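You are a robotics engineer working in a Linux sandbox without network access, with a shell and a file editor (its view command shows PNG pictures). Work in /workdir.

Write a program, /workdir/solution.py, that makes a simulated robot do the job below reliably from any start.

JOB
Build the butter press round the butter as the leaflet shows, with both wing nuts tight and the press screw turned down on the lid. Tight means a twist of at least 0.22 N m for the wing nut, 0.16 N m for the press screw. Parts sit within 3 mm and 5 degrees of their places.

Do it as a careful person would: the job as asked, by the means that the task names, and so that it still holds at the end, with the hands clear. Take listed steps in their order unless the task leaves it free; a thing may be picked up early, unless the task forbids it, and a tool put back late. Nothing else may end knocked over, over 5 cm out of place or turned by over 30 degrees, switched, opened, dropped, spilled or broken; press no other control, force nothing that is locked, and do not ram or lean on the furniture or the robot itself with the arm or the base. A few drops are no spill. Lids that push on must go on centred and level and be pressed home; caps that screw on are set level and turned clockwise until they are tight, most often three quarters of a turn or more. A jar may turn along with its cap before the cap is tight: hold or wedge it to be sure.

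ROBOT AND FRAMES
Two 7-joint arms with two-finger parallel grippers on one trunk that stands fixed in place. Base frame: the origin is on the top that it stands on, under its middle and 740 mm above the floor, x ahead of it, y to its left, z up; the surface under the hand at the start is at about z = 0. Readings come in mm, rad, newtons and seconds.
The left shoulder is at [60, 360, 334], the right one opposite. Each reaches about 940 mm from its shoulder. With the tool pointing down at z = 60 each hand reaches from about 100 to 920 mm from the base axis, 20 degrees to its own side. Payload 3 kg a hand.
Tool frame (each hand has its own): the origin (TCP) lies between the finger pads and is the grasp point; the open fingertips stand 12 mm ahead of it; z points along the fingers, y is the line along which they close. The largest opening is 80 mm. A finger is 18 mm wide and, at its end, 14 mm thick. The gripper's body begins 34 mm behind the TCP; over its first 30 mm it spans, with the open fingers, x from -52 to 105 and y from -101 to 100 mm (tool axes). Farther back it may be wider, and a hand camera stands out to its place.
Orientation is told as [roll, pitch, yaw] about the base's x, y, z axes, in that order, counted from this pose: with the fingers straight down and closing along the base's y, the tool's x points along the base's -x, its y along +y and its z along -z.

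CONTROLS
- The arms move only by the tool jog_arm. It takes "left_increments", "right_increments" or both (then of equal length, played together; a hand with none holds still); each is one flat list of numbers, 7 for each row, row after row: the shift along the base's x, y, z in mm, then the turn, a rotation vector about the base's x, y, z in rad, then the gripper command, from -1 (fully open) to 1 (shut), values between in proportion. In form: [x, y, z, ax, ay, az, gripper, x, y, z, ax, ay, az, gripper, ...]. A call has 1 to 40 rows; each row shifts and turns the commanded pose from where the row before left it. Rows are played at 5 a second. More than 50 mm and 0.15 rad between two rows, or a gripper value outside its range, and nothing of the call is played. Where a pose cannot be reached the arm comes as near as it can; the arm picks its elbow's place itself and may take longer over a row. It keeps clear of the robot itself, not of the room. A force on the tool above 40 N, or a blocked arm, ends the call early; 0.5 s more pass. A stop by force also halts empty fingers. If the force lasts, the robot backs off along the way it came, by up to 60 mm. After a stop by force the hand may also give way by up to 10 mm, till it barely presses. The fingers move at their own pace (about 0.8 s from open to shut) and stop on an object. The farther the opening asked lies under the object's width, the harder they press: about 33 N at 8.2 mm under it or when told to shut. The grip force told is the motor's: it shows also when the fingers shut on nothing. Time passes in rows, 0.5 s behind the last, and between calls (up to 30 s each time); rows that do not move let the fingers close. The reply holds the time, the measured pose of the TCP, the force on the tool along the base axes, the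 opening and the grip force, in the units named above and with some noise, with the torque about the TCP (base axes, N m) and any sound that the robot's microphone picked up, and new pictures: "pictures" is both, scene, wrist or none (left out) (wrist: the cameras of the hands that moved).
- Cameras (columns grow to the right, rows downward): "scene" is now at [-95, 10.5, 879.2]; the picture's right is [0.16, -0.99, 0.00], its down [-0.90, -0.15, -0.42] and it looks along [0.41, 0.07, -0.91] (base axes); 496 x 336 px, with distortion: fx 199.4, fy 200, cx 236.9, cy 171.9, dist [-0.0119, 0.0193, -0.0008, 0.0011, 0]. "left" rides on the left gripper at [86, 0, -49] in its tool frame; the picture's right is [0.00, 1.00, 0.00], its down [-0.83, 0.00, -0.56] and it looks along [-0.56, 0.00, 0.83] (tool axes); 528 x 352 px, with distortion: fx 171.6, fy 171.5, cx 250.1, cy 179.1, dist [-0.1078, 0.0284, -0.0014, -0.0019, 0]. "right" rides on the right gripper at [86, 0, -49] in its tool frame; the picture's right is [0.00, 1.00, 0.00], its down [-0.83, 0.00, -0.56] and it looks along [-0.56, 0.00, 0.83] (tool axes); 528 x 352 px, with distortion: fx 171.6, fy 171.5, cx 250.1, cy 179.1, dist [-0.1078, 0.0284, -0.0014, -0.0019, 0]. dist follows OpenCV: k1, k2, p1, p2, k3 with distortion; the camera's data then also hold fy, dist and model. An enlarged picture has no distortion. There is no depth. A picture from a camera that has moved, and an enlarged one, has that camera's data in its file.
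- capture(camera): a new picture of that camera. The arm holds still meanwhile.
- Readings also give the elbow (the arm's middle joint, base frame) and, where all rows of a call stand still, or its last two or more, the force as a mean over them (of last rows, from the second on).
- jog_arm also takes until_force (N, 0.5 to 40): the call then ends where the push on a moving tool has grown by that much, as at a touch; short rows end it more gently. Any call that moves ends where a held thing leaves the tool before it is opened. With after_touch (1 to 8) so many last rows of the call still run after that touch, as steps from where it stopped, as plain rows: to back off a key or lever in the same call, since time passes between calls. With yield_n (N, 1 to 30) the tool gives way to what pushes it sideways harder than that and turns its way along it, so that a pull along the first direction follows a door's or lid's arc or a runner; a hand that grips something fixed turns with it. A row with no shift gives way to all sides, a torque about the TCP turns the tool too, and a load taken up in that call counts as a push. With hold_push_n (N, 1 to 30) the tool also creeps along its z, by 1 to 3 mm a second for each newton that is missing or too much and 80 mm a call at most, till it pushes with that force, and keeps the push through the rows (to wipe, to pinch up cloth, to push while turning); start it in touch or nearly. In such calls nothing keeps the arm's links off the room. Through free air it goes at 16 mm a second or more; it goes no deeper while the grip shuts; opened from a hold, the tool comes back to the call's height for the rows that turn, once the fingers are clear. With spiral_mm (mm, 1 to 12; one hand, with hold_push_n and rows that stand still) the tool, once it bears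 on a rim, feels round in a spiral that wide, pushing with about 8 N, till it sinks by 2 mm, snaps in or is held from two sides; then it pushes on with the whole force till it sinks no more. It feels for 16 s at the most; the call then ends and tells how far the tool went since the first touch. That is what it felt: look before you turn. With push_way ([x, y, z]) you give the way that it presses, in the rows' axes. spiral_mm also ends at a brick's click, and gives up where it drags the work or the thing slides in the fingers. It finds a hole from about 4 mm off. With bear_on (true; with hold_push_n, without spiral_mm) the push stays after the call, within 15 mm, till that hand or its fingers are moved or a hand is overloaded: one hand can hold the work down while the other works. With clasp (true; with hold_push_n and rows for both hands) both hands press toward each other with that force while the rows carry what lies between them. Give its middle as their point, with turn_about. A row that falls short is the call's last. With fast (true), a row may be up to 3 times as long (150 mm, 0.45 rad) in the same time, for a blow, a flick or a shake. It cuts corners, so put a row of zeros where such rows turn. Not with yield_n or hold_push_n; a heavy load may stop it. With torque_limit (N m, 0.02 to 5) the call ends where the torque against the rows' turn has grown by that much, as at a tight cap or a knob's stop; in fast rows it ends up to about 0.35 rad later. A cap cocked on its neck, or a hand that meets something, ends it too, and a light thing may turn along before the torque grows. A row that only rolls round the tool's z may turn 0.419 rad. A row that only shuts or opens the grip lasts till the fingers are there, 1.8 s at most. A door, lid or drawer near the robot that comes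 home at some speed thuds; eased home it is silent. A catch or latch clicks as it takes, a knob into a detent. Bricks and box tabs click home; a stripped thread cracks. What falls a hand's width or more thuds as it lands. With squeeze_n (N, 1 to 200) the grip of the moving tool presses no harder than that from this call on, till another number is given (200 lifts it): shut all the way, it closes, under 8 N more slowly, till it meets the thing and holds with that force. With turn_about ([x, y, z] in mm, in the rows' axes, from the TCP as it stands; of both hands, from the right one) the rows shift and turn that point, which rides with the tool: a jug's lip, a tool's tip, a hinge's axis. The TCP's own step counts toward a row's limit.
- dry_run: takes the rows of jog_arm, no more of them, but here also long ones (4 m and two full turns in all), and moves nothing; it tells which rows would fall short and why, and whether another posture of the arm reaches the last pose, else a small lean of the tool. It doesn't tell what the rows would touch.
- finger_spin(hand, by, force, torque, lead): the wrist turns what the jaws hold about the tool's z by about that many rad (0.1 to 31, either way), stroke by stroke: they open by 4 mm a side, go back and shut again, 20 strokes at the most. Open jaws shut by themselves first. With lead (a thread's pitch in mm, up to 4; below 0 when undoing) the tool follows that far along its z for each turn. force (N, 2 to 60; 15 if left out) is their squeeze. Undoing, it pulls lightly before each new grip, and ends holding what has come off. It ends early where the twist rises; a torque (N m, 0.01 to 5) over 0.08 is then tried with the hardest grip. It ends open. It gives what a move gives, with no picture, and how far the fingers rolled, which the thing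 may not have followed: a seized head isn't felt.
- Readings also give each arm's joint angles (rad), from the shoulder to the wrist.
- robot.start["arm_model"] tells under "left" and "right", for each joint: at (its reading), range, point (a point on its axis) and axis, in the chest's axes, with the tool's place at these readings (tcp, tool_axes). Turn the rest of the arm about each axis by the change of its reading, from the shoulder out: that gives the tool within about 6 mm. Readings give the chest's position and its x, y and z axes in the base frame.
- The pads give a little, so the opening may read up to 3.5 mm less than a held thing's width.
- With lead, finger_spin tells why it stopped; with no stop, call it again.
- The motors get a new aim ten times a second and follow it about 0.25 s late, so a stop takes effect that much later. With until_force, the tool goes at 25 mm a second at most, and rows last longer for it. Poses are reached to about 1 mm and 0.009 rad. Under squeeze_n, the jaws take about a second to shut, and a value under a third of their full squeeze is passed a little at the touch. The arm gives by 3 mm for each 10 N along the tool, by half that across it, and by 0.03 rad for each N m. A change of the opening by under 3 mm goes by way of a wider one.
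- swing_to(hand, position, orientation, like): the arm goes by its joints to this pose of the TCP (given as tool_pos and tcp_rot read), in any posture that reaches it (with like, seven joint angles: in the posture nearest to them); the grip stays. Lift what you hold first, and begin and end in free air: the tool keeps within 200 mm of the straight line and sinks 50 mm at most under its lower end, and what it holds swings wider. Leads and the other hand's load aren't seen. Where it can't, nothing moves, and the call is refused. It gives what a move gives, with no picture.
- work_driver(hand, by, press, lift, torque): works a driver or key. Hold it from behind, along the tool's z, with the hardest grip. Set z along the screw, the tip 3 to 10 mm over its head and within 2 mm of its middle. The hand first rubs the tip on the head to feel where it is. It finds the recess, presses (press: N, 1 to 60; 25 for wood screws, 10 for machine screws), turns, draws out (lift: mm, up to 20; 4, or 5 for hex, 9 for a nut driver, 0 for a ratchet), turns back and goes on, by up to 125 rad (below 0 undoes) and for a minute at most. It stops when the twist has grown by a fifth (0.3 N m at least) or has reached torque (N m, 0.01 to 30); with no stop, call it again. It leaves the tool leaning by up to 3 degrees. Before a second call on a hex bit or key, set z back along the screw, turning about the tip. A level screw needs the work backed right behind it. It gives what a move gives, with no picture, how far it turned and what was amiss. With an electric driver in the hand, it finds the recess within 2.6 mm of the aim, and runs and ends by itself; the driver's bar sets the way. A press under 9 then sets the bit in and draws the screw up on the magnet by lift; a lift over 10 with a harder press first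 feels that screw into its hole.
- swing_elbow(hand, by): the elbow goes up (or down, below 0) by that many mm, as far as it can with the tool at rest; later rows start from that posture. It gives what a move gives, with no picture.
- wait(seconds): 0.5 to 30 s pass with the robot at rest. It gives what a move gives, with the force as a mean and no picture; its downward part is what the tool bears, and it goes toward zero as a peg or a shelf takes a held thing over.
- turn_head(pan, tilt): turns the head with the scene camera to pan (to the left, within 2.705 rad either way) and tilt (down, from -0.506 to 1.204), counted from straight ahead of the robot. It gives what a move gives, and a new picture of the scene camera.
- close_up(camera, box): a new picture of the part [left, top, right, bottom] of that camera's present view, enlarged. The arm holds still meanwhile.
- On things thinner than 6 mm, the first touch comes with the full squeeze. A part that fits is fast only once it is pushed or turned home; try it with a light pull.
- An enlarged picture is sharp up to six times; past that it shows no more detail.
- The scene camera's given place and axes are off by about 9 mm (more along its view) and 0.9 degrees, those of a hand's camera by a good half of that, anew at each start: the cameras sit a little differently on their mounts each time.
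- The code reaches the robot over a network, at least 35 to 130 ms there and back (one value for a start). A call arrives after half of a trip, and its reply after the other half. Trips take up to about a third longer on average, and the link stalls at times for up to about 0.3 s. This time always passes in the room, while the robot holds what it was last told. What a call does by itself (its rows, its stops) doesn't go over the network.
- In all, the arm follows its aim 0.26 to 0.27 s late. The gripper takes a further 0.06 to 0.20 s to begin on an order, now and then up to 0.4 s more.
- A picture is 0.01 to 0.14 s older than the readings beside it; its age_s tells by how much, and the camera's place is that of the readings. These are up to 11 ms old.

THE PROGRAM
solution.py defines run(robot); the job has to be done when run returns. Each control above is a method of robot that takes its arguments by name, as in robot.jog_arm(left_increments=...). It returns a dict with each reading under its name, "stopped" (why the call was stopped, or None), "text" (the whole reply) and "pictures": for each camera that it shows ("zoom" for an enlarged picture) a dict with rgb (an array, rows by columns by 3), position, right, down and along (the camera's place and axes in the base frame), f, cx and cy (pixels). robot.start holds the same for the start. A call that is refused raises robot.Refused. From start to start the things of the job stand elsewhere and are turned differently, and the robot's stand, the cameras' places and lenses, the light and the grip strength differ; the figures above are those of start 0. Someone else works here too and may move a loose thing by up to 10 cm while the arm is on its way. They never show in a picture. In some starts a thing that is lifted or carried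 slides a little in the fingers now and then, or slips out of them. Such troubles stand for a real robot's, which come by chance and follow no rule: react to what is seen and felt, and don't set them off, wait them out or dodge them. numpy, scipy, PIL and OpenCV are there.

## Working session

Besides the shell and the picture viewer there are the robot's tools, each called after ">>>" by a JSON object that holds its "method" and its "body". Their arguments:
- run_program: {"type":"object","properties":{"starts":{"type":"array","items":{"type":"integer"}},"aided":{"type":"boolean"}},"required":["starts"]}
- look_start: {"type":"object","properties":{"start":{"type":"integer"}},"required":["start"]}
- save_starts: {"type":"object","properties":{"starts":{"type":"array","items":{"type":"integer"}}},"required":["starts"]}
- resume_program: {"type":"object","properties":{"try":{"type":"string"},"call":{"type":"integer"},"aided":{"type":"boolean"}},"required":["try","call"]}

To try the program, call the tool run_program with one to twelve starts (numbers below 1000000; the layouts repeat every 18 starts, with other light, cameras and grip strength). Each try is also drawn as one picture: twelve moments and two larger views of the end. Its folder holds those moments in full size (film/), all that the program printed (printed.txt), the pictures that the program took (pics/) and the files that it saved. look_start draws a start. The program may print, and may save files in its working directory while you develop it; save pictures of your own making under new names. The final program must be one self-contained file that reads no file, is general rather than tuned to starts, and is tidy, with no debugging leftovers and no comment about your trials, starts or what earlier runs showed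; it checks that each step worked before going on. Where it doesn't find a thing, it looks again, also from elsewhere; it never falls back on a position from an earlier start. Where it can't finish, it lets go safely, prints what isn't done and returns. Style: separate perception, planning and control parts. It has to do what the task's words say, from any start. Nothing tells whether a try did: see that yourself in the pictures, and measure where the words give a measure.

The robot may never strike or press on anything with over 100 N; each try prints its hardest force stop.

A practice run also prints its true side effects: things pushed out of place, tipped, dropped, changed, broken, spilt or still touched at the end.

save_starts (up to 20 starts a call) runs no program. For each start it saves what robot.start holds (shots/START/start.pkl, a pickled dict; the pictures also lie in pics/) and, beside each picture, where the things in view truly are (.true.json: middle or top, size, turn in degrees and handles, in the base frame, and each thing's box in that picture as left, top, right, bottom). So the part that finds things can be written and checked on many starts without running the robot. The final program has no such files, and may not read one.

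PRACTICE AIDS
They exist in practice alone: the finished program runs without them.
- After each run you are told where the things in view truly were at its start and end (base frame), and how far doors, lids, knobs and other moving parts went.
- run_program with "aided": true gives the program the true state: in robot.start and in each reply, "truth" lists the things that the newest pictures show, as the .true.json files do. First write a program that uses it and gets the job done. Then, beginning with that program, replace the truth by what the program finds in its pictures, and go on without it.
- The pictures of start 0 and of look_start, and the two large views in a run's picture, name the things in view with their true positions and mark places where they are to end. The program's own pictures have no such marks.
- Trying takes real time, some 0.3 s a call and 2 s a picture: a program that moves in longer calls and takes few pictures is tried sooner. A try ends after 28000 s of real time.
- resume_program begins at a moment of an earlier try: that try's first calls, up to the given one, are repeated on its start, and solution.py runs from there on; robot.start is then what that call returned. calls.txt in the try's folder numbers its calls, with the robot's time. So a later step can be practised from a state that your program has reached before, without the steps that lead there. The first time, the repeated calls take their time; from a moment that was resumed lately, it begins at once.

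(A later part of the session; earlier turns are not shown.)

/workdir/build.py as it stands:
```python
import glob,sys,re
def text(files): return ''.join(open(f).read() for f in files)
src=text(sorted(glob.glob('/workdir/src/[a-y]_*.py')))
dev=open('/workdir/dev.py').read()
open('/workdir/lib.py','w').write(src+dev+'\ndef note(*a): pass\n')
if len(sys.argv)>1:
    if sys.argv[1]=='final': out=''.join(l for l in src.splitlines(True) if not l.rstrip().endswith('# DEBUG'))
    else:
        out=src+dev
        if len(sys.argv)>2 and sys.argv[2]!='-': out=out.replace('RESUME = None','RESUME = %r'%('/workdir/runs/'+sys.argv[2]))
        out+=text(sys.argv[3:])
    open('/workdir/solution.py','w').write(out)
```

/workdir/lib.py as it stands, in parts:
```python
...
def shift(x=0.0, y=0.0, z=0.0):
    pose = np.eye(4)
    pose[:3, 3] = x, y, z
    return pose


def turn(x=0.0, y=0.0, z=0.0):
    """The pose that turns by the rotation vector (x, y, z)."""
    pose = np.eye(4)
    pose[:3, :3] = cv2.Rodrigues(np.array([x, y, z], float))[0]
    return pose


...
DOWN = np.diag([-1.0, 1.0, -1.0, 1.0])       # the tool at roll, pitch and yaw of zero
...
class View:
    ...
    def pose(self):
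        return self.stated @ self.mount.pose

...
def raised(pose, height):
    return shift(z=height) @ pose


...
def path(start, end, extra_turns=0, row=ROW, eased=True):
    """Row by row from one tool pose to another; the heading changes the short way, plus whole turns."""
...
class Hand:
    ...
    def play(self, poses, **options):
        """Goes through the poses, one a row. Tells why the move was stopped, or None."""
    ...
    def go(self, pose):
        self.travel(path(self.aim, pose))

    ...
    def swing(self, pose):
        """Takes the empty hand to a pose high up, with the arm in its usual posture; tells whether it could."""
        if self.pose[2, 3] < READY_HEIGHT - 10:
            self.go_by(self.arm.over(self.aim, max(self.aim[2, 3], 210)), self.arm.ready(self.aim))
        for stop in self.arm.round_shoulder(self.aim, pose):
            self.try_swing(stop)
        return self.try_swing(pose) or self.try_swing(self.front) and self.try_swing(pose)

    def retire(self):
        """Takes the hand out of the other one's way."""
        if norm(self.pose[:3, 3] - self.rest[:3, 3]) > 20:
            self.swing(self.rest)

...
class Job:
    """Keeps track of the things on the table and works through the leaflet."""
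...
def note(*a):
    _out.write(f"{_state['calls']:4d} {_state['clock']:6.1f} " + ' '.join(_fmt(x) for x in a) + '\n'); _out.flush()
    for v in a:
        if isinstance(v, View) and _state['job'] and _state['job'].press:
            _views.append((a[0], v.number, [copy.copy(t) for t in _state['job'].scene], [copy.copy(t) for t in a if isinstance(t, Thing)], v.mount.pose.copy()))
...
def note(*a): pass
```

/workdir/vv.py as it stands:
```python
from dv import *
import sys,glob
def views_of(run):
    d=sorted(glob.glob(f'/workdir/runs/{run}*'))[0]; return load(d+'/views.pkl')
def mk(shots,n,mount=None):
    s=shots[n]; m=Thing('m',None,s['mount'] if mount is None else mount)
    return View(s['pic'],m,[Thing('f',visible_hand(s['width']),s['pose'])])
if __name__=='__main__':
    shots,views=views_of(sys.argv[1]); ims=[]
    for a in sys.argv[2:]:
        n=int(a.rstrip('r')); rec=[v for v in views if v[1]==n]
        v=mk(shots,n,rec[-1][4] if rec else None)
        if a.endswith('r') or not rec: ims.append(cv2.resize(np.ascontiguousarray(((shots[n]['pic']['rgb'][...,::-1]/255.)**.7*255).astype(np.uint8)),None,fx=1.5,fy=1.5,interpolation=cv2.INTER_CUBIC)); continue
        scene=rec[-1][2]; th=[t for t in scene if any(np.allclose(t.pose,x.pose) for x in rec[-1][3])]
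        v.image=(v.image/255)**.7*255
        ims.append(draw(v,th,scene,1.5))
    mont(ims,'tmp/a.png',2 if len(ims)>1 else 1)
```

```bash
cd /workdir && for s in 100 101 105 109; do echo == $s; ./lg 025_start$s 0 9999 200 | grep -v -E "still 0\.[5-9]| off " | grep -B4 "TROUBLE" | head -24; done; cat x6.py
```

```text
== 100
 198  408.6 INHAND <side [476.2 362.2 24.2] -82.4 err [0.26 0.25 0.20] -0.4 t0> 13.7 v198 12.1
 202  415.4 NOPLAN crossbar
 208  431.9 plan screw right fit -0.85 [0.00 0.00 65.0] 0.00 0.43 [314.3 59.4]
 210  434.4 close look 0.44 [0.18 -0.50] <screw [449.7 -310.5 8.0] -95.2 err [-1.29 -0.51 -0.00] -0.2 t0> v210
 210  434.4 TROUBLE screw the screw is not where it was
 226  462.9   still 0.44 <screw [449.7 -309.9 8.0] -95.2 err [-1.35 0.09 -0.00] -0.2 t0>
 226  462.9 refound screw <screw [449.7 -309.9 8.0] -95.1 err [-1.34 0.11 -0.00] -0.1 t0>
 231  479.1 plan screw right fit -0.85 [0.00 0.00 65.0] 0.00 0.43 [314.4 59.4]
 234  483.3 close look 0.44 [0.95 -0.06] <screw [450.6 -309.9 8.0] -95.1 err [-0.40 0.05 -0.00] -0.1 t0> v234
 234  483.3 TROUBLE screw the screw is not where it was
== 101
 103  215.7 INHAND <clamp [313.7 -33.2 100.1] 91.8 err [-0.35 -0.21 0.10] -0.2 t0> 12.8 v103
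 106  220.7 INHAND <clamp [278.8 -130.5 12.4] 89.5 err [-0.22 0.52 -0.58] -0.5 t0> 12.8 v106 9.8
 120  247.2 plan screw right fit -0.53 [0.00 0.00 65.0] 0.00 0.29 [312.2 37.6]
 122  249.9 close look 0.41 [0.61 5.3] <screw [467.4 -327.1 8.0] -87.3 err [0.37 1.86 0.00] -1.3 t3> v122
 122  249.9 TROUBLE screw the screw is not where it was
 136  274.9   still 0.45 <screw [467.4 -329.4 8.0] -87.3 err [0.43 -0.40 0.00] -1.3 t3>
 136  274.9 refound screw <screw [467.4 -329.4 8.0] -87.0 err [0.41 -0.41 0.00] -1.0 t3>
 141  287.3 plan screw right fit -0.52 [0.00 0.00 65.0] 0.00 0.29 [311.9 38.0]
 143  289.9 close look 0.44 [-0.02 2.07] <screw [467.4 -327.3 8.0] -87.0 err [0.39 1.66 0.00] -1.0 t3> v143
 143  289.9 TROUBLE screw the screw is not where it was
== 105
 137  291.0 plan end right fit 3.2 [0.00 20.0 69.4] 0.45 0.30 [292.7 102.4]
 139  293.6 close look 0.93 [-1.01 -0.21] <end [462.5 -215.8 8.0] 81.0 err [0.50 0.22 -0.00] 0.0 t0> v139
 142  299.4 gripped 12.4 [0.05 0.35 -0.26]
 145  305.8 INHAND <end [291.7 102.7 100.3] 92.2 err [1.76 -0.41 1.34] 0.2 t3> 12.4 v145
 145  305.8 TROUBLE end there is no free way for the end
 146  307.4 TROUBLE2 there is no free way for the end
 151  320.3 TEXT swing_to heard: thud
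 151  320.3 swing stopped stopped (right hand): the held thing left the tool; the commanded pose is now the measured one [56.8 -880.3 421.3] [-1.53 -0.13 -0.04 1.99 0.00 1.29 0.01]
 151  320.3 TROUBLE end the hand met something on its way
--
 164  342.8 refound end None
 164  342.8 NOPLAN nut
 166  348.9 plan crossbar left fit 1.46 [0.00 0.00 20.5] 0.00 0.57 [295.0 45.7]
 168  351.9 close look 0.81 [-0.33 -0.46] <crossbar [457.8 143.5 -0.00] 86.1 err [0.75 0.50 -1.00] 0.1 t0> v168
 170  355.4 TROUBLE crossbar the fingers met something beside the crossbar
--
 200  413.4 INHAND <crossbar [295.1 46.7 166.5] 92.0 err [0.09 -0.25 -1.46] 0.0 t0> 33.8 v200
 202  417.4 INHAND <crossbar [404.5 133.6 17.9] 88.2 err [0.50 -0.36 -1.12] 0.2 t0> 33.8 v202 7.7
 212  440.7 plan screw right fit -0.73 [0.00 0.00 65.0] 0.00 0.52 [294.8 45.7]
 215  445.1 close look 0.41 [0.72 0.04] <screw [453.2 -274.3 8.0] -98.8 err [0.17 -0.32 -0.00] 0.2 t3> v215
 215  445.1 TROUBLE screw the screw is not where it was
 232  475.3 refound end <end [340.3 441.3 8.0] 173.8 err [-129.7 597.3 0.00] -87.2 t0>
 237  490.8 plan screw right fit -0.73 [0.00 0.00 65.0] 0.00 0.52 [294.8 45.8]
 239  493.4 close look 0.41 [1.22 -0.13] <screw [453.4 -274.7 8.0] -98.8 err [0.36 -0.71 -0.00] 0.2 t3> v239
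== 109
 139  291.6 INHAND <nut [308.5 -61.1 166.1] 143.1 err [-1.53 0.98 0.35] -0.9 t0> 16.5 v139
 141  297.4 INHAND <nut [149.1 -193.2 25.2] 69.5 err [0.11 0.85 -0.55] -0.5 t0> 16.5 v141 12.3
 152  322.4 plan nut right fit 1.80 [0.00 0.00 13.5] 0.00 0.13 [308.3 -60.7]
 154  325.4 close look 0.01 [3.8 6.5] <nut [370.3 -320.7 -0.00] 106.5 err [63.3 -21.7 0.25] -13.5 t0> v154
 154  325.4 TROUBLE nut the nut is not where it was

def _tr(name): return [(x['centre'], x['yaw'], x['tilt']) for x in _state['truth'] if NAMES.get(x['name']) == name]
def _w(self):
    self.calibrate(); self.survey()
    rng = np.random.default_rng(int(abs(self.press.pose[0, 3]) * 1000))
    todo = [t for t in self.things if t.name in STEPS]
    for k in rng.permutation(len(todo)):
        part = todo[k]; step = STEPS[part.name]
        for attempt in range(2):
            try:
                plan = self.get_ready(plan_fittings(step, [part], self.goals(step), self.hands, self.scene, FAIR))
                if not plan: note('NOPLAN', part.name); break
                hand = plan.hand
                self.pick(plan); t0 = _state['clock']
                self.carry(plan, plan.goal, plan.hover)
                part.pose = hand.pose @ plan.held
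                v = hand.look(apply(part.pose, 2 * part.shape.corners())); note('INHAND', part, hand.width, v)
                self.carry(plan, plan.origin, plan.grip.depth)
                part.pose = hand.pose @ plan.held
                v = hand.look(apply(part.pose, 2 * part.shape.corners())); note('INHAND', part, hand.width, v, _state['clock'] - t0)
                hand.touch(raised(plan.origin @ inverse(plan.held), -3), 10, row=2.5)
                self.release(plan); part.pose = plan.origin
                break
            except Dropped as t:
                note('DROPPED', part.name, 'from', hand.pose[:3, 3], 'origin', part.pose[:2, 3]); self.carried = None
                v = hand.look([hand.aim[:3,3]+[-250,-250,-200], hand.aim[:3,3]+[250,250,-200]]); note('  lies', _tr(part.name), v)
                hand.rise(40); self.things.remove(part); self.survey(); note('  lies', _tr(part.name))
                break
            except Trouble as t:
                note('TROUBLE', part.name, str(t))
                try: self.back_off(); self.survey()
                except Trouble as t: note('TROUBLE2', str(t))
                if part not in self.things:
                    c = [t for t in self.things if t.name == part.name and t not in todo]
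                    if not c: break
                    part = c[0]
        todo = [t if t in self.things or t is part else t for t in todo]
Job.work = _w
```

```bash
cd /workdir && python build.py && python vv.py 025_start100 210r 210 && cp tmp/a.png tmp/b.png && python vv.py 025_start101 122r 122 && python - <<'E'
import cv2,numpy as np
a=cv2.imread('/workdir/tmp/a.png');b=cv2.imread('/workdir/tmp/b.png');cv2.imwrite('/workdir/tmp/a.png',np.vstack([b,a]))
E
./lg 025_start105 160 200 200 | grep -v -E "still 0\.[5-9]"; ./lg 025_start107 0 9999 200 | grep -v -E "still 0\.[5-9]"| grep -B5 -A3 TROUBLE
```

```text
 164  342.8   still 0.00 <end [291.7 102.7 100.3] 92.2 err [-178.2 258.6 92.3] 11.2 t0>
 164  342.8 refound end None
 164  342.8 NOPLAN nut
 166  348.9 plan crossbar left fit 1.46 [0.00 0.00 20.5] 0.00 0.57 [295.0 45.7]
 168  351.9 close look 0.81 [-0.33 -0.46] <crossbar [457.8 143.5 -0.00] 86.1 err [0.75 0.50 -1.00] 0.1 t0> v168
 170  355.4 TROUBLE crossbar the fingers met something beside the crossbar
 173  362.2 off [-1.75 1.80 1.00](2 -0 0) [0.47 -0.29 0.03 2.39 0.01 1.04 -1.15]
 190  393.1   still 0.00 <crossbar [457.8 143.5 -0.00] 86.1 err [53.8 10.5 -1.00] -1.9 t0>
 190  393.1 refound crossbar <crossbar [404.5 133.5 0.00] 88.4 err [0.48 0.54 -1.00] 0.4 t0>
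 190  393.1 refound end None
 192  400.0 plan crossbar left fit 3.9 [-30.0 0.00 20.5] 0.00 0.73 [294.8 45.7]
 194  403.0 close look 0.82 [-0.03 -0.46] <crossbar [404.4 133.1 0.00] 88.3 err [0.44 0.08 -1.00] 0.3 t0> v194
 197  408.1 gripped 33.8 [-0.05 0.29 -0.00]
 200  413.4 INHAND <crossbar [295.1 46.7 166.5] 92.0 err [0.09 -0.25 -1.46] 0.0 t0> 33.8 v200
 161  334.0 NOPLAN plate
 162  336.9 off [1.87 1.97 0.70](-2 -2 -2) [0.38 0.11 0.01 1.90 0.06 1.73 0.10]
 168  349.9 plan crossbar left fit 0.19 [0.00 0.00 20.5] 0.00 0.52 [333.9 88.9]
 170  352.9 close look 0.82 [-0.24 -0.80] <crossbar [441.9 109.8 0.00] 90.0 err [-0.08 -0.15 -1.00] 0.0 t0> v170
 171  355.0 off [-1.12 1.45 1.70](-0 5 2) [0.54 0.37 0.03 2.52 -0.03 0.26 -0.97]
 173  357.1 TROUBLE crossbar the fingers met something beside the crossbar
 175  363.3 off [1.38 -3.2 -0.20](-0 -5 -5) [0.52 -0.26 0.06 2.37 0.02 1.03 -1.00]
 192  393.1   still 0.47 <nut [164.3 -244.5 0.00] 81.6 err [6.3 -2.45 3.3] 18.6 t121>
 192  393.1 refound nut <nut [164.1 -244.7 0.00] 79.5 err [6.1 -2.71 3.3] 16.5 t121>
 194  399.1 plan crossbar left fit 0.19 [0.00 0.00 20.5] 0.00 0.52 [333.9 89.1]
 196  402.1 close look 0.85 [-0.12 -0.81] <crossbar [442.0 110.0 0.00] 90.0 err [0.04 -0.01 -1.00] 0.0 t0> v196
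 198  406.3 TROUBLE crossbar the fingers met something beside the crossbar
 217  442.3   still 0.48 <nut [164.0 -244.0 -0.00] 80.2 err [6.0 -2.02 3.2] 17.2 t121>
 217  442.3 refound nut <nut [164.0 -244.0 -0.00] 79.5 err [6.0 -2.04 3.2] 16.5 t121>
 217  442.3 NOPLAN nut
```

View /workdir/tmp/a.png

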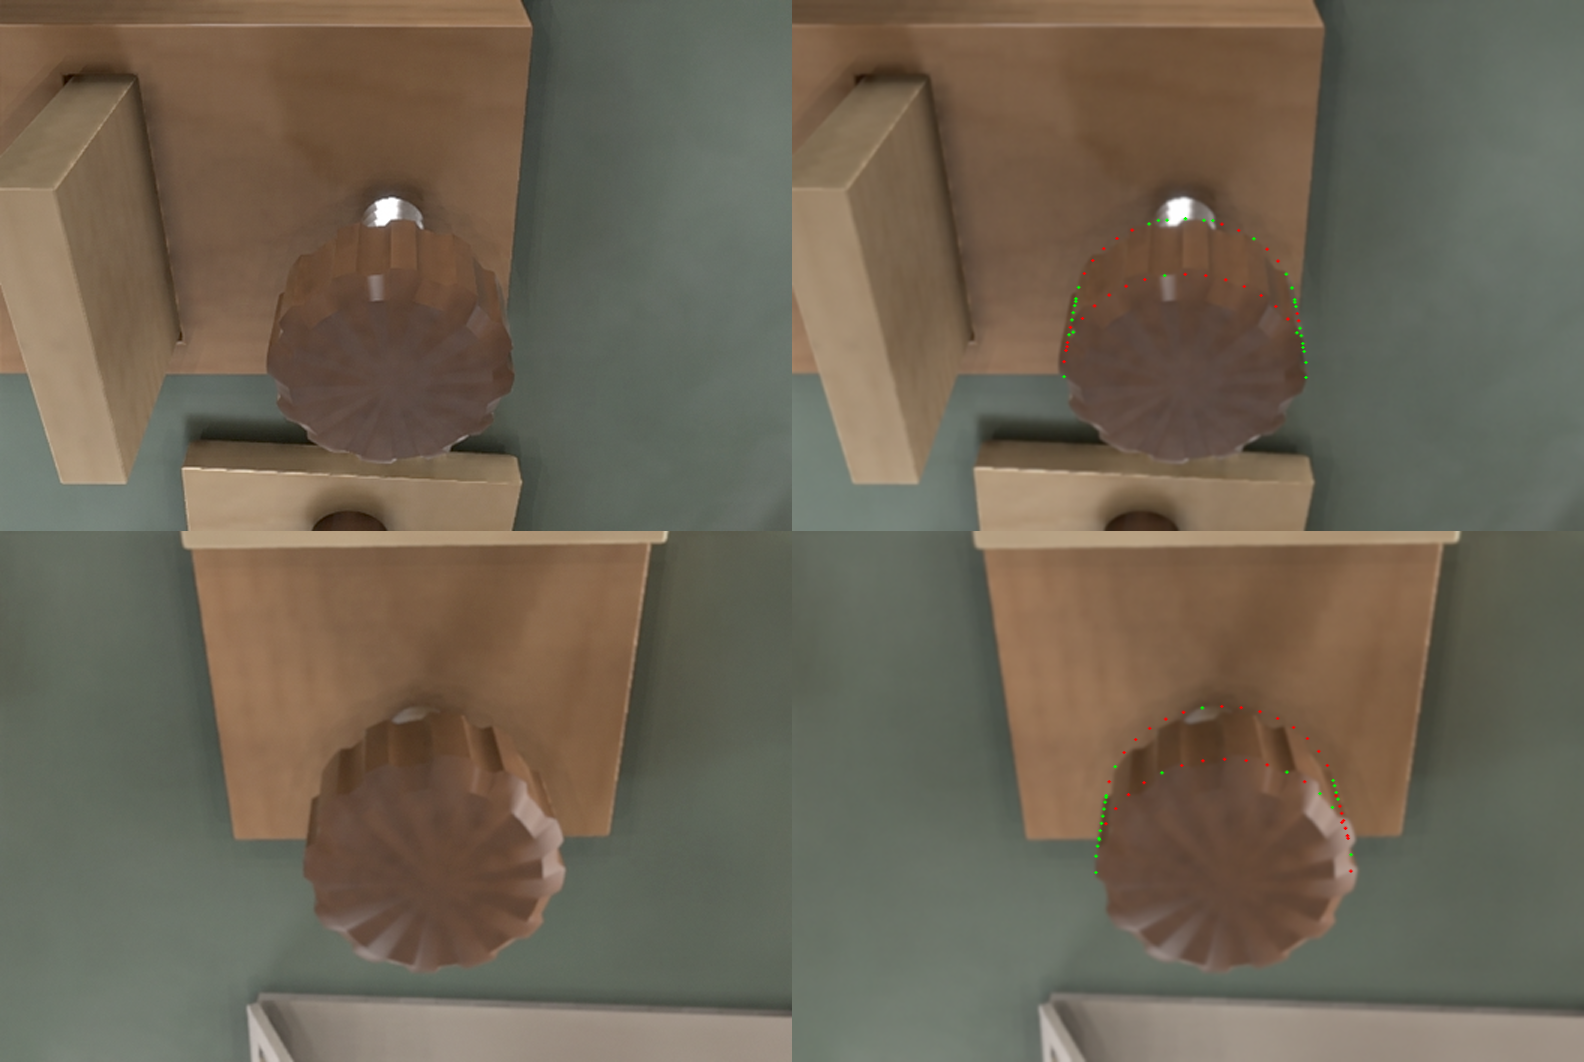

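```bash
cd /workdir && for s in 102 110 108 103; do echo == $s; ./lg 025_start$s 0 9999 260 | grep -v -E "still 0\.[5-9]|INHAND|close look|gripped" | grep -B3 -A1 "TROUBLE" | head -30; done; tail -3 runs/025_start110/calls.txt | cut -c1-600; ls runs/025_start110
```

```text
== 102
   2    4.9 off [-1.60 -1.50 0.20](0 0 0) [0.20 -0.43 -0.06 2.33 -0.02 1.23 0.16]
  24   52.0 calibrated [0.83 0.86 0.84 0.81 0.82 0.83] [[-0.47 -0.06 8.7](2 -2 5) [1.71 2.97 -5.9](-1 -4 1)] <board [271.6 67.0 -0.00] 75.5 err [0.63 0.04 -0.00] -0.5 t0>
  42   98.6 plan lid right fit 0.44 [0.00 0.00 30.3] 0.30 0.14 [271.7 66.9]
  44  101.5 TROUBLE lid the lid is not where it was
  58  127.5   still 0.00 <lid [319.9 -257.2 0.00] 93.8 err [-47.1 -15.2 0.00] -2.2 t0>
--
 133  301.0 off [-2.02 4.2 -1.50](-6 -6 -4) [1.13 1.08 0.10 1.15 -0.12 0.91 -0.14]
 137  307.5 off [1.58 -2.27 0.40](2 2 6) [1.13 1.12 0.11 1.07 -0.12 0.96 -0.14]
 147  330.2 off [-4.4 1.77 -12.6](-1 3 -1) [1.11 1.03 0.14 0.49 -0.12 1.62 -0.20]
 147  330.2 TROUBLE screw the arm fell short
 148  331.3 off [0.10 1.30 -33.1](-2 -1 -0) [1.13 1.03 0.07 0.48 -0.06 1.63 -0.21]
 148  331.3 TROUBLE2 the arm fell short
 154  347.0 plan screw right fit -0.78 [0.00 0.00 65.0] 0.00 0.52 [271.8 67.0]
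== 110
 161  359.1   no plate right 10.2 [20.0 0.00 20.5] 0.00 0.82
 163  364.5 plan plate right fit 10.9 [-10.0 0.00 20.5] 0.00 0.11 [278.9 51.4]
 164  366.5 stop stopped in row 7 (left hand): the arm was blocked (arm near the other arm); the commanded pose is now the measured one [284.8 279.7 227.7] [-0.70 0.30 0.30] [0.01 -0.03 -0.02]
 164  366.5 TROUBLE plate the hand met something on its way
 179  394.3   still 0.48 <screw [521.3 -305.5 8.0] -65.4 err [1.25 -0.52 -0.00] -0.4 t3>
--
 187  417.1   no plate right 10.2 [20.0 0.00 20.5] 0.00 0.82
 189  422.5 plan plate right fit 10.8 [-10.0 0.00 20.5] 0.00 0.11 [278.8 51.6]
 206  464.8 off [-110.6 -0.69 -128.3](-0 0 1) [1.18 0.51 0.09 1.70 -0.05 0.93 -3.3]
 206  464.8 TROUBLE side the arm fell short
 208  466.8 off [-0.20 0.00 -39.2](0 0 0) [1.18 0.51 0.09 1.70 -0.05 0.94 -3.3]
 208  466.8 TROUBLE2 the arm fell short
 209  467.9 off [-110.8 0.00 -127.5](0 0 0) [1.18 0.51 0.09 1.70 -0.05 0.94 -3.3]
 209  467.9 TROUBLE side the arm fell short
 210  468.9 off [0.00 0.00 -40.0](0 0 0) [1.18 0.51 0.09 1.70 -0.05 0.94 -3.3]
 210  468.9 TROUBLE2 the arm fell short
 211  470.2 off [-110.8 0.00 -127.5](0 0 0) [1.18 0.51 0.09 1.70 -0.05 0.94 -3.3]
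 211  470.2 TROUBLE clamp the arm fell short
 212  471.2 off [-0.10 0.00 -40.0](0 0 0) [1.18 0.51 0.09 1.70 -0.05 0.94 -3.3]
 212  471.2 TROUBLE2 the arm fell short
 213  472.5 off [-110.8 0.00 -127.5](0 0 0) [1.18 0.51 0.09 1.70 -0.05 0.94 -3.3]
 213  472.5 TROUBLE clamp the arm fell short
 214  473.5 off [0.00 0.00 -40.0](0 0 0) [1.18 0.51 0.09 1.70 -0.05 0.94 -3.3]
 214  473.5 TROUBLE2 the arm fell short
 215  474.7 off [-110.8 0.00 -127.5](0 0 0) [1.18 0.51 0.09 1.70 -0.05 0.94 -3.3]
 215  474.7 TROUBLE clamp the arm fell short
 216  475.7 off [0.00 0.00 -40.0](0 0 0) [1.18 0.51 0.09 1.70 -0.05 0.94 -3.3]
 216  475.7 TROUBLE2 the arm fell short
 217  476.9 off [-110.8 0.00 -127.5](0 0 0) [1.18 0.51 0.09 1.70 -0.05 0.94 -3.3]
 217  476.9 TROUBLE clamp the arm fell short
== 108
  38   90.2 plan nut left fit 3.2 [0.00 0.00 13.5] 0.00 0.93 [272.7 -42.4]
  41   95.7 off [1.23 -0.14 2.00](-3 -2 2) [1.22 0.73 0.02 1.79 -0.03 0.61 0.27]
  44   99.8 stop stopped in row 1 (left hand): the force on the tool passed its limit at 40 N (the readings are from after the stop); the commanded pose is now the measured one [269.2 -253.7 13.5] [0.90 -0.20 1.30] [0.04 0.01 0.03]
  44   99.8 TROUBLE nut the fingers did not get the nut
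  66  146.0 plan nut left fit 3.5 [0.00 0.00 13.5] 0.00 0.93 [272.7 -42.2]
== 103
  60  137.4 dry right hand would fall short: row 3, 4, 5, 6, 7, 8, 9, 10, 11, 12, 13, 14, 15, 16, 17, 18, 19, 20, 21, 22, 23, 24, 25, 26, 27, 28, 29, 30, 31, 32, 33, 34, 35 (row 3: the arm would meet the other arm; s
  60  137.4   no butter right 5.3 [10.0 -0.00 28.9] 0.45 0.15
  66  153.1 plan butter left fit 5.8 [-10.0 0.00 28.9] 0.45 0.00 [342.5 79.8]
  72  164.7 TROUBLE butter there is no free way for the butter
  74  168.3 off [0.35 1.88 -1.20](-0 0 0) [-0.92 -0.03 0.48 3.0 0.75 0.56 0.23]
220 480.8 s jog_arm
221 482.5 s jog_arm
222 483.5 s jog_arm
calls.txt
film
film.png
log.txt
pics
printed.txt
solution.py
views.pkl
```

```bash
cd /workdir && cat t6.py && cat > x7.py <<'E'

def _w(self):
    h = self.right; l = self.left
    def show(tag, x): note(tag, x.pose[:3,3], 'aim', x.aim[:3,3], x.joints, x.reply['text'][:330].replace('\n',' | '))
    h.go(h.front); l.go(l.front)
    p0 = h.aim
    h.play(path(h.aim, shift(600,0,0) @ p0)); show('far', h)
    h.play(path(h.aim, p0) + [p0]); show('back', h)
    h.aim = h.pose
    l.retire()
    t = shift(270, 290, 60) @ turn(z=-1.57) @ DOWN
    h.swing(shift(380, 250, 330) @ turn(z=-1.57) @ DOWN)
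    h.play(path(h.aim, shift(330, 250, 60) @ turn(z=-1.57) @ DOWN)); show('low', h)
    for x in (300, 280, 260, 240, 220):
        h.play(path(h.aim, shift(x, 300, 60) @ turn(z=-1.57) @ DOWN) * 1); h.play([h.aim]); show('in', h)
    p0 = h.aim
    h.play(path(h.aim, raised(h.aim, 150))); h.play([h.aim]); show('up', h)
    h.play(path(h.aim, shift(380, 250, 330) @ turn(z=-1.57) @ DOWN)); h.play([h.aim]); show('ready', h)
    h.play(path(h.aim, h.pose)); h.play([h.aim]); show('reel', h)
    h.play(path(h.aim, shift(60, -30, 0) @ h.aim)); h.play([h.aim]); show('away', h)
    h.play(path(h.aim, shift(380, 250, 330) @ turn(z=-1.57) @ DOWN)); h.play([h.aim]); show('ready', h)
Job.work = _w
E
python build.py dev - x7.py
```

```text
from vv import *
shots,views=views_of('023_start1')
def rec(n): return [v for v in views if v[1]==n][-1]
ims=[]
sh=nut_shape().circle(0,0,0,8.5)
for look,sight in (319,325),(404,410):
    r=rec(look); nut=r[3][0].at(r[3][0].pose); nut.shape=sh
    v=mk(shots,look,r[4])
    def crop(v,t,S=4):
        v.image=(shots[v.n]['pic']['rgb'].astype(np.float32)/255)**.7*255
        c=v.project(t.centre()[None])[0]; im=draw(v,[t],[t],S); w=330
        x,y=(c*S).astype(int); im=cv2.copyMakeBorder(im,w,w,w,w,0)
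        return im[y:y+2*w,x:x+2*w]
    v.n=look; ims.append(crop(v,nut))
    r=rec(sight); s=shots[sight]; t=r[3][0]
    held=inverse(s['pose'])@t.pose; print(held.round(3))
    v=mk(shots,sight,r[4]); v.n=sight
    held0=inverse(shift(0,0,13.5)@DOWN); 
    if held0[0,0]*held[0,0]<0: held0=held0@turn(z=np.pi)
    t0=Thing('nut',sh,s['pose']@held0); ims.append(crop(v,t0))
    print([ (x['centre'],x['yaw']) for x in s['truth'] if 'nut' in x['name']], t0.centre(), t.centre())
mont(ims,'tmp/a.png',2)
```

>>> {"method": "run_program", "body": {"starts": [7], "aided": true}}

```text
start 7: the program ran to its end; ended at 44 s after 28 calls; force stops 1, the hardest at 42 N; side effects: none; picture: runs/026_start7/film.png
truly, at the start (base frame, mm): press board middle [338.0, 33.0, 79.0], turned -90.0 degrees; pattern plate middle [157.0, 219.0, 9.0], turned -126.0 degrees; butter block middle [230.0, 475.0, 24.0], turned -98.0 degrees; long mould side middle [421.0, 366.0, 45.0], turned -64.0 degrees; short mould end middle [473.0, -176.0, 40.0], turned -107.0 degrees; brass clamp middle [170.0, -48.0, 18.0], turned -61.0 degrees; long mould side middle [468.0, 389.0, 45.0], turned -64.0 degrees; short mould end middle [455.0, -233.0, 40.0], turned -107.0 degrees; brass clamp middle [223.0, -140.0, 18.0], turned -93.0 degrees; pressing lid middle [332.0, -206.0, 17.0], turned -101.0 degrees; crossbar middle [475.0, 35.0, 11.0], turned -94.0 degrees; wing nut middle [145.0, -147.0, 11.0], turned -95.0 degrees; wing nut middle [245.0, -358.0, 11.0], turned -73.0 degrees; press screw middle [438.0, -289.0, 44.0], turned -107.0 degrees; leaflet middle [638.0, 70.0, 133.0], turned -90.0 degrees; grooved block middle [444.0, 377.0, 9.0], turned -64.0 degrees
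truly, at the end (base frame, mm): press board middle [338.0, 33.0, 79.0], turned -90.0 degrees; pattern plate middle [157.0, 219.0, 9.0], turned -126.0 degrees; butter block middle [230.0, 475.0, 24.0], turned -98.0 degrees; long mould side middle [421.0, 366.0, 45.0], turned -64.0 degrees; short mould end middle [473.0, -176.0, 40.0], turned -107.0 degrees; brass clamp middle [170.0, -48.0, 18.0], turned -61.0 degrees; long mould side middle [468.0, 389.0, 45.0], turned -64.0 degrees; short mould end middle [455.0, -233.0, 40.0], turned -107.0 degrees; brass clamp middle [223.0, -140.0, 18.0], turned -93.0 degrees; pressing lid middle [332.0, -206.0, 17.0], turned -101.0 degrees; crossbar middle [475.0, 35.0, 11.0], turned -94.0 degrees; wing nut middle [145.0, -147.0, 11.0], turned -95.0 degrees; wing nut middle [245.0, -358.0, 11.0], turned -73.0 degrees; press screw middle [438.0, -289.0, 44.0], turned -107.0 degrees; grooved block middle [444.0, 377.0, 9.0], turned -64.0 degrees; leaflet middle [638.0, 70.0, 133.0], turned -90.0 degrees
```

```bash
cd /workdir && ./lg 026 0 999 520
```

```text
   3    8.0 stop stopped in row 12 (right hand): the force on the tool passed its limit at 42 N (the readings are from after the stop); the commanded pose is now the measured one [698.1 -299.3 402.2] [-4.9 1.00 0.40] [-0.04 -0.23 0.01]
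   3    8.0 far [698.1 -299.3 402.2] aim [698.1 -299.3 402.2] [0.14 0.26 -0.06 1.55 0.01 1.33 0.09] clock: 8.0 | left_tool_pos: [479.4, 299.9, 401.8] | left_tcp_rot: [0.0, 0.0, 0.0] | left_force: [0.7, 0.6, -0.2] | left_ft_torque: [-0.02, 0.0, 0.01] | left_grip_width: 79.9 | left_gripper_force: 0.0 | left_joint angles: [0.079, -0.422, 0.056, 2.325, 0.024, 1.239, 0.122] | left_elbow: [6.9, 362.9, 655.3] | right_tool_pos: [698.1, -299.3, 402.2] | r
   4   10.6 back [477.3 -299.8 399.6] aim [480.0 -300.0 400.0] [0.16 -0.42 -0.02 2.33 -0.01 1.24 0.15] clock: 10.6 | left_tool_pos: [479.4, 299.5, 401.8] | left_tcp_rot: [0.0, 0.0, 0.0] | left_force: [-0.1, 0.0, 0.0] | left_ft_torque: [0.0, 0.02, 0.0] | left_grip_width: 79.9 | left_gripper_force: 0.0 | left_joint angles: [0.079, -0.422, 0.056, 2.325, 0.024, 1.239, 0.122] | left_elbow: [6.9, 362.9, 655.3] | right_tool_pos: [477.3, -299.8, 399.6] | ri
   8   24.0 low [328.6 250.0 59.8] aim [330.0 250.0 60.0] [1.06 0.74 0.11 1.73 -0.12 0.69 -3.5] clock: 24.0 | left_tool_pos: [-60.1, 880.0, 419.9] | left_tcp_rot: [0.003, 0.0, 1.799] | left_force: [-0.2, 0.7, -0.3] | left_ft_torque: [0.0, 0.01, 0.02] | left_grip_width: 79.9 | left_gripper_force: 0.0 | left_joint angles: [-1.717, -0.089, -0.077, 1.946, -0.01, 1.285, 0.009] | left_elbow: [48.3, 413.2, 656.0] | right_tool_pos: [328.6, 250.0, 5
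  10   26.0 in [300.1 300.0 59.6] aim [300.0 300.0 60.0] [1.12 0.84 0.12 1.54 -0.13 0.77 -3.4] clock: 26.0 | left_tool_pos: [-60.0, 880.0, 419.9] | left_tcp_rot: [0.003, 0.0, 1.799] | left_force: [-0.1, 0.2, 0.2] | left_mean force: [-0.03, 0.18, -0.26] | left_ft_torque: [0.03, -0.01, 0.02] | left_grip_width: 79.9 | left_gripper_force: 0.0 | left_joint angles: [-1.716, -0.089, -0.077, 1.946, -0.01, 1.285, 0.009] | left_elbow: [48.3, 413.2, 
  12   27.6 in [279.8 299.3 58.5] aim [280.0 300.0 60.0] [1.14 0.82 0.13 1.58 -0.14 0.75 -3.4] clock: 27.6 | left_tool_pos: [-59.7, 880.1, 419.9] | left_tcp_rot: [0.003, 0.0, 1.799] | left_force: [0.0, 0.0, 0.2] | left_mean force: [-0.12, -0.31, 0.01] | left_ft_torque: [0.0, -0.02, 0.04] | left_grip_width: 79.9 | left_gripper_force: 0.0 | left_joint angles: [-1.716, -0.089, -0.077, 1.946, -0.01, 1.285, 0.009] | left_elbow: [48.3, 413.2, 65
  14   29.2 in [261.1 299.9 60.2] aim [260.0 300.0 60.0] [1.17 0.80 0.12 1.61 -0.13 0.74 -3.4] clock: 29.2 | left_tool_pos: [-59.8, 880.1, 419.9] | left_tcp_rot: [0.003, 0.0, 1.799] | left_force: [-0.1, 0.5, 0.3] | left_mean force: [0.04, -0.32, 0.08] | left_ft_torque: [-0.02, -0.01, 0.0] | left_grip_width: 79.9 | left_gripper_force: 0.1 | left_joint angles: [-1.716, -0.089, -0.077, 1.946, -0.01, 1.285, 0.009] | left_elbow: [48.3, 413.2, 6
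  16   30.7 in [255.7 299.9 60.1] aim [240.0 300.0 60.0] [1.18 0.80 0.12 1.62 -0.13 0.74 -3.4] clock: 30.7 | left_tool_pos: [-59.8, 880.1, 419.9] | left_tcp_rot: [0.003, 0.0, 1.799] | left_force: [0.6, -0.2, 0.0] | left_mean force: [-0.48, -0.21, 0.01] | left_ft_torque: [0.01, 0.01, -0.01] | left_grip_width: 79.9 | left_gripper_force: 0.0 | left_joint angles: [-1.716, -0.089, -0.077, 1.946, -0.01, 1.285, 0.009] | left_elbow: [48.3, 413.2, 
  18   32.3 in [255.6 299.9 60.1] aim [220.0 300.0 60.0] [1.18 0.80 0.12 1.62 -0.13 0.74 -3.4] clock: 32.3 | left_tool_pos: [-59.8, 880.1, 419.9] | left_tcp_rot: [0.003, 0.0, 1.799] | left_force: [-0.1, 0.7, 0.7] | left_mean force: [-0.12, 0.35, -0.23] | left_ft_torque: [0.0, 0.0, 0.0] | left_grip_width: 79.9 | left_gripper_force: 0.0 | left_joint angles: [-1.716, -0.089, -0.077, 1.946, -0.01, 1.285, 0.009] | left_elbow: [48.3, 413.2, 656.
  20   34.7 up [257.2 299.4 175.2] aim [220.0 300.0 210.0] [1.16 0.60 0.14 1.63 -0.10 0.93 -3.4] clock: 34.7 | left_tool_pos: [-59.8, 880.0, 419.9] | left_tcp_rot: [0.003, 0.0, 1.799] | left_force: [0.4, -0.7, 0.3] | left_mean force: [0.23, -0.03, 0.08] | left_ft_torque: [-0.04, 0.01, -0.01] | left_grip_width: 79.9 | left_gripper_force: 0.0 | left_joint angles: [-1.716, -0.089, -0.077, 1.946, -0.01, 1.285, 0.009] | left_elbow: [48.3, 413.2, 
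  22   37.9 ready [415.4 249.3 296.1] aim [380.0 250.0 330.0] [0.96 0.53 0.10 1.42 -0.06 1.20 -3.6] clock: 37.9 | left_tool_pos: [-59.9, 880.1, 419.9] | left_tcp_rot: [0.003, 0.0, 1.799] | left_force: [0.1, -0.4, -0.6] | left_mean force: [-0.16, -0.09, -0.04] | left_ft_torque: [0.0, 0.02, 0.02] | left_grip_width: 79.9 | left_gripper_force: 0.1 | left_joint angles: [-1.716, -0.089, -0.077, 1.946, -0.01, 1.285, 0.009] | left_elbow: [48.3, 413.2, 
  24   39.6 reel [452.4 249.0 263.0] aim [415.4 249.3 296.1] [0.85 0.63 0.20 1.35 -0.13 1.18 -3.6] clock: 39.6 | left_tool_pos: [-59.7, 880.0, 419.9] | left_tcp_rot: [0.003, 0.0, 1.799] | left_force: [-0.7, 0.5, -0.7] | left_mean force: [-0.12, -0.14, 0.05] | left_ft_torque: [0.01, -0.03, -0.01] | left_grip_width: 79.9 | left_gripper_force: 0.1 | left_joint angles: [-1.716, -0.089, -0.077, 1.946, -0.01, 1.285, 0.009] | left_elbow: [48.3, 413.2
  26   41.6 away [512.5 217.0 263.8] aim [475.4 219.3 296.1] [0.57 0.71 0.48 1.28 -0.33 1.23 -3.6] clock: 41.6 | left_tool_pos: [-59.7, 880.0, 419.9] | left_tcp_rot: [0.003, 0.0, 1.799] | left_force: [0.4, -0.1, -0.3] | left_mean force: [0.03, -0.1, 0.02] | left_ft_torque: [0.02, 0.0, 0.01] | left_grip_width: 79.9 | left_gripper_force: 0.1 | left_joint angles: [-1.716, -0.089, -0.077, 1.946, -0.01, 1.285, 0.009] | left_elbow: [48.3, 413.2, 656
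  28   44.0 ready [416.6 249.2 296.1] aim [380.0 250.0 330.0] [0.63 0.59 0.55 1.41 -0.31 1.23 -3.5] clock: 44.0 | left_tool_pos: [-60.0, 880.1, 419.9] | left_tcp_rot: [0.003, 0.0, 1.799] | left_force: [1.4, -0.7, -0.1] | left_mean force: [0.03, 0.1, 0.27] | left_ft_torque: [0.01, -0.01, 0.05] | left_grip_width: 79.9 | left_gripper_force: 0.2 | left_joint angles: [-1.716, -0.089, -0.077, 1.946, -0.01, 1.285, 0.009] | left_elbow: [48.3, 413.2, 65
  28   44.0 END 32.5 1.05
```

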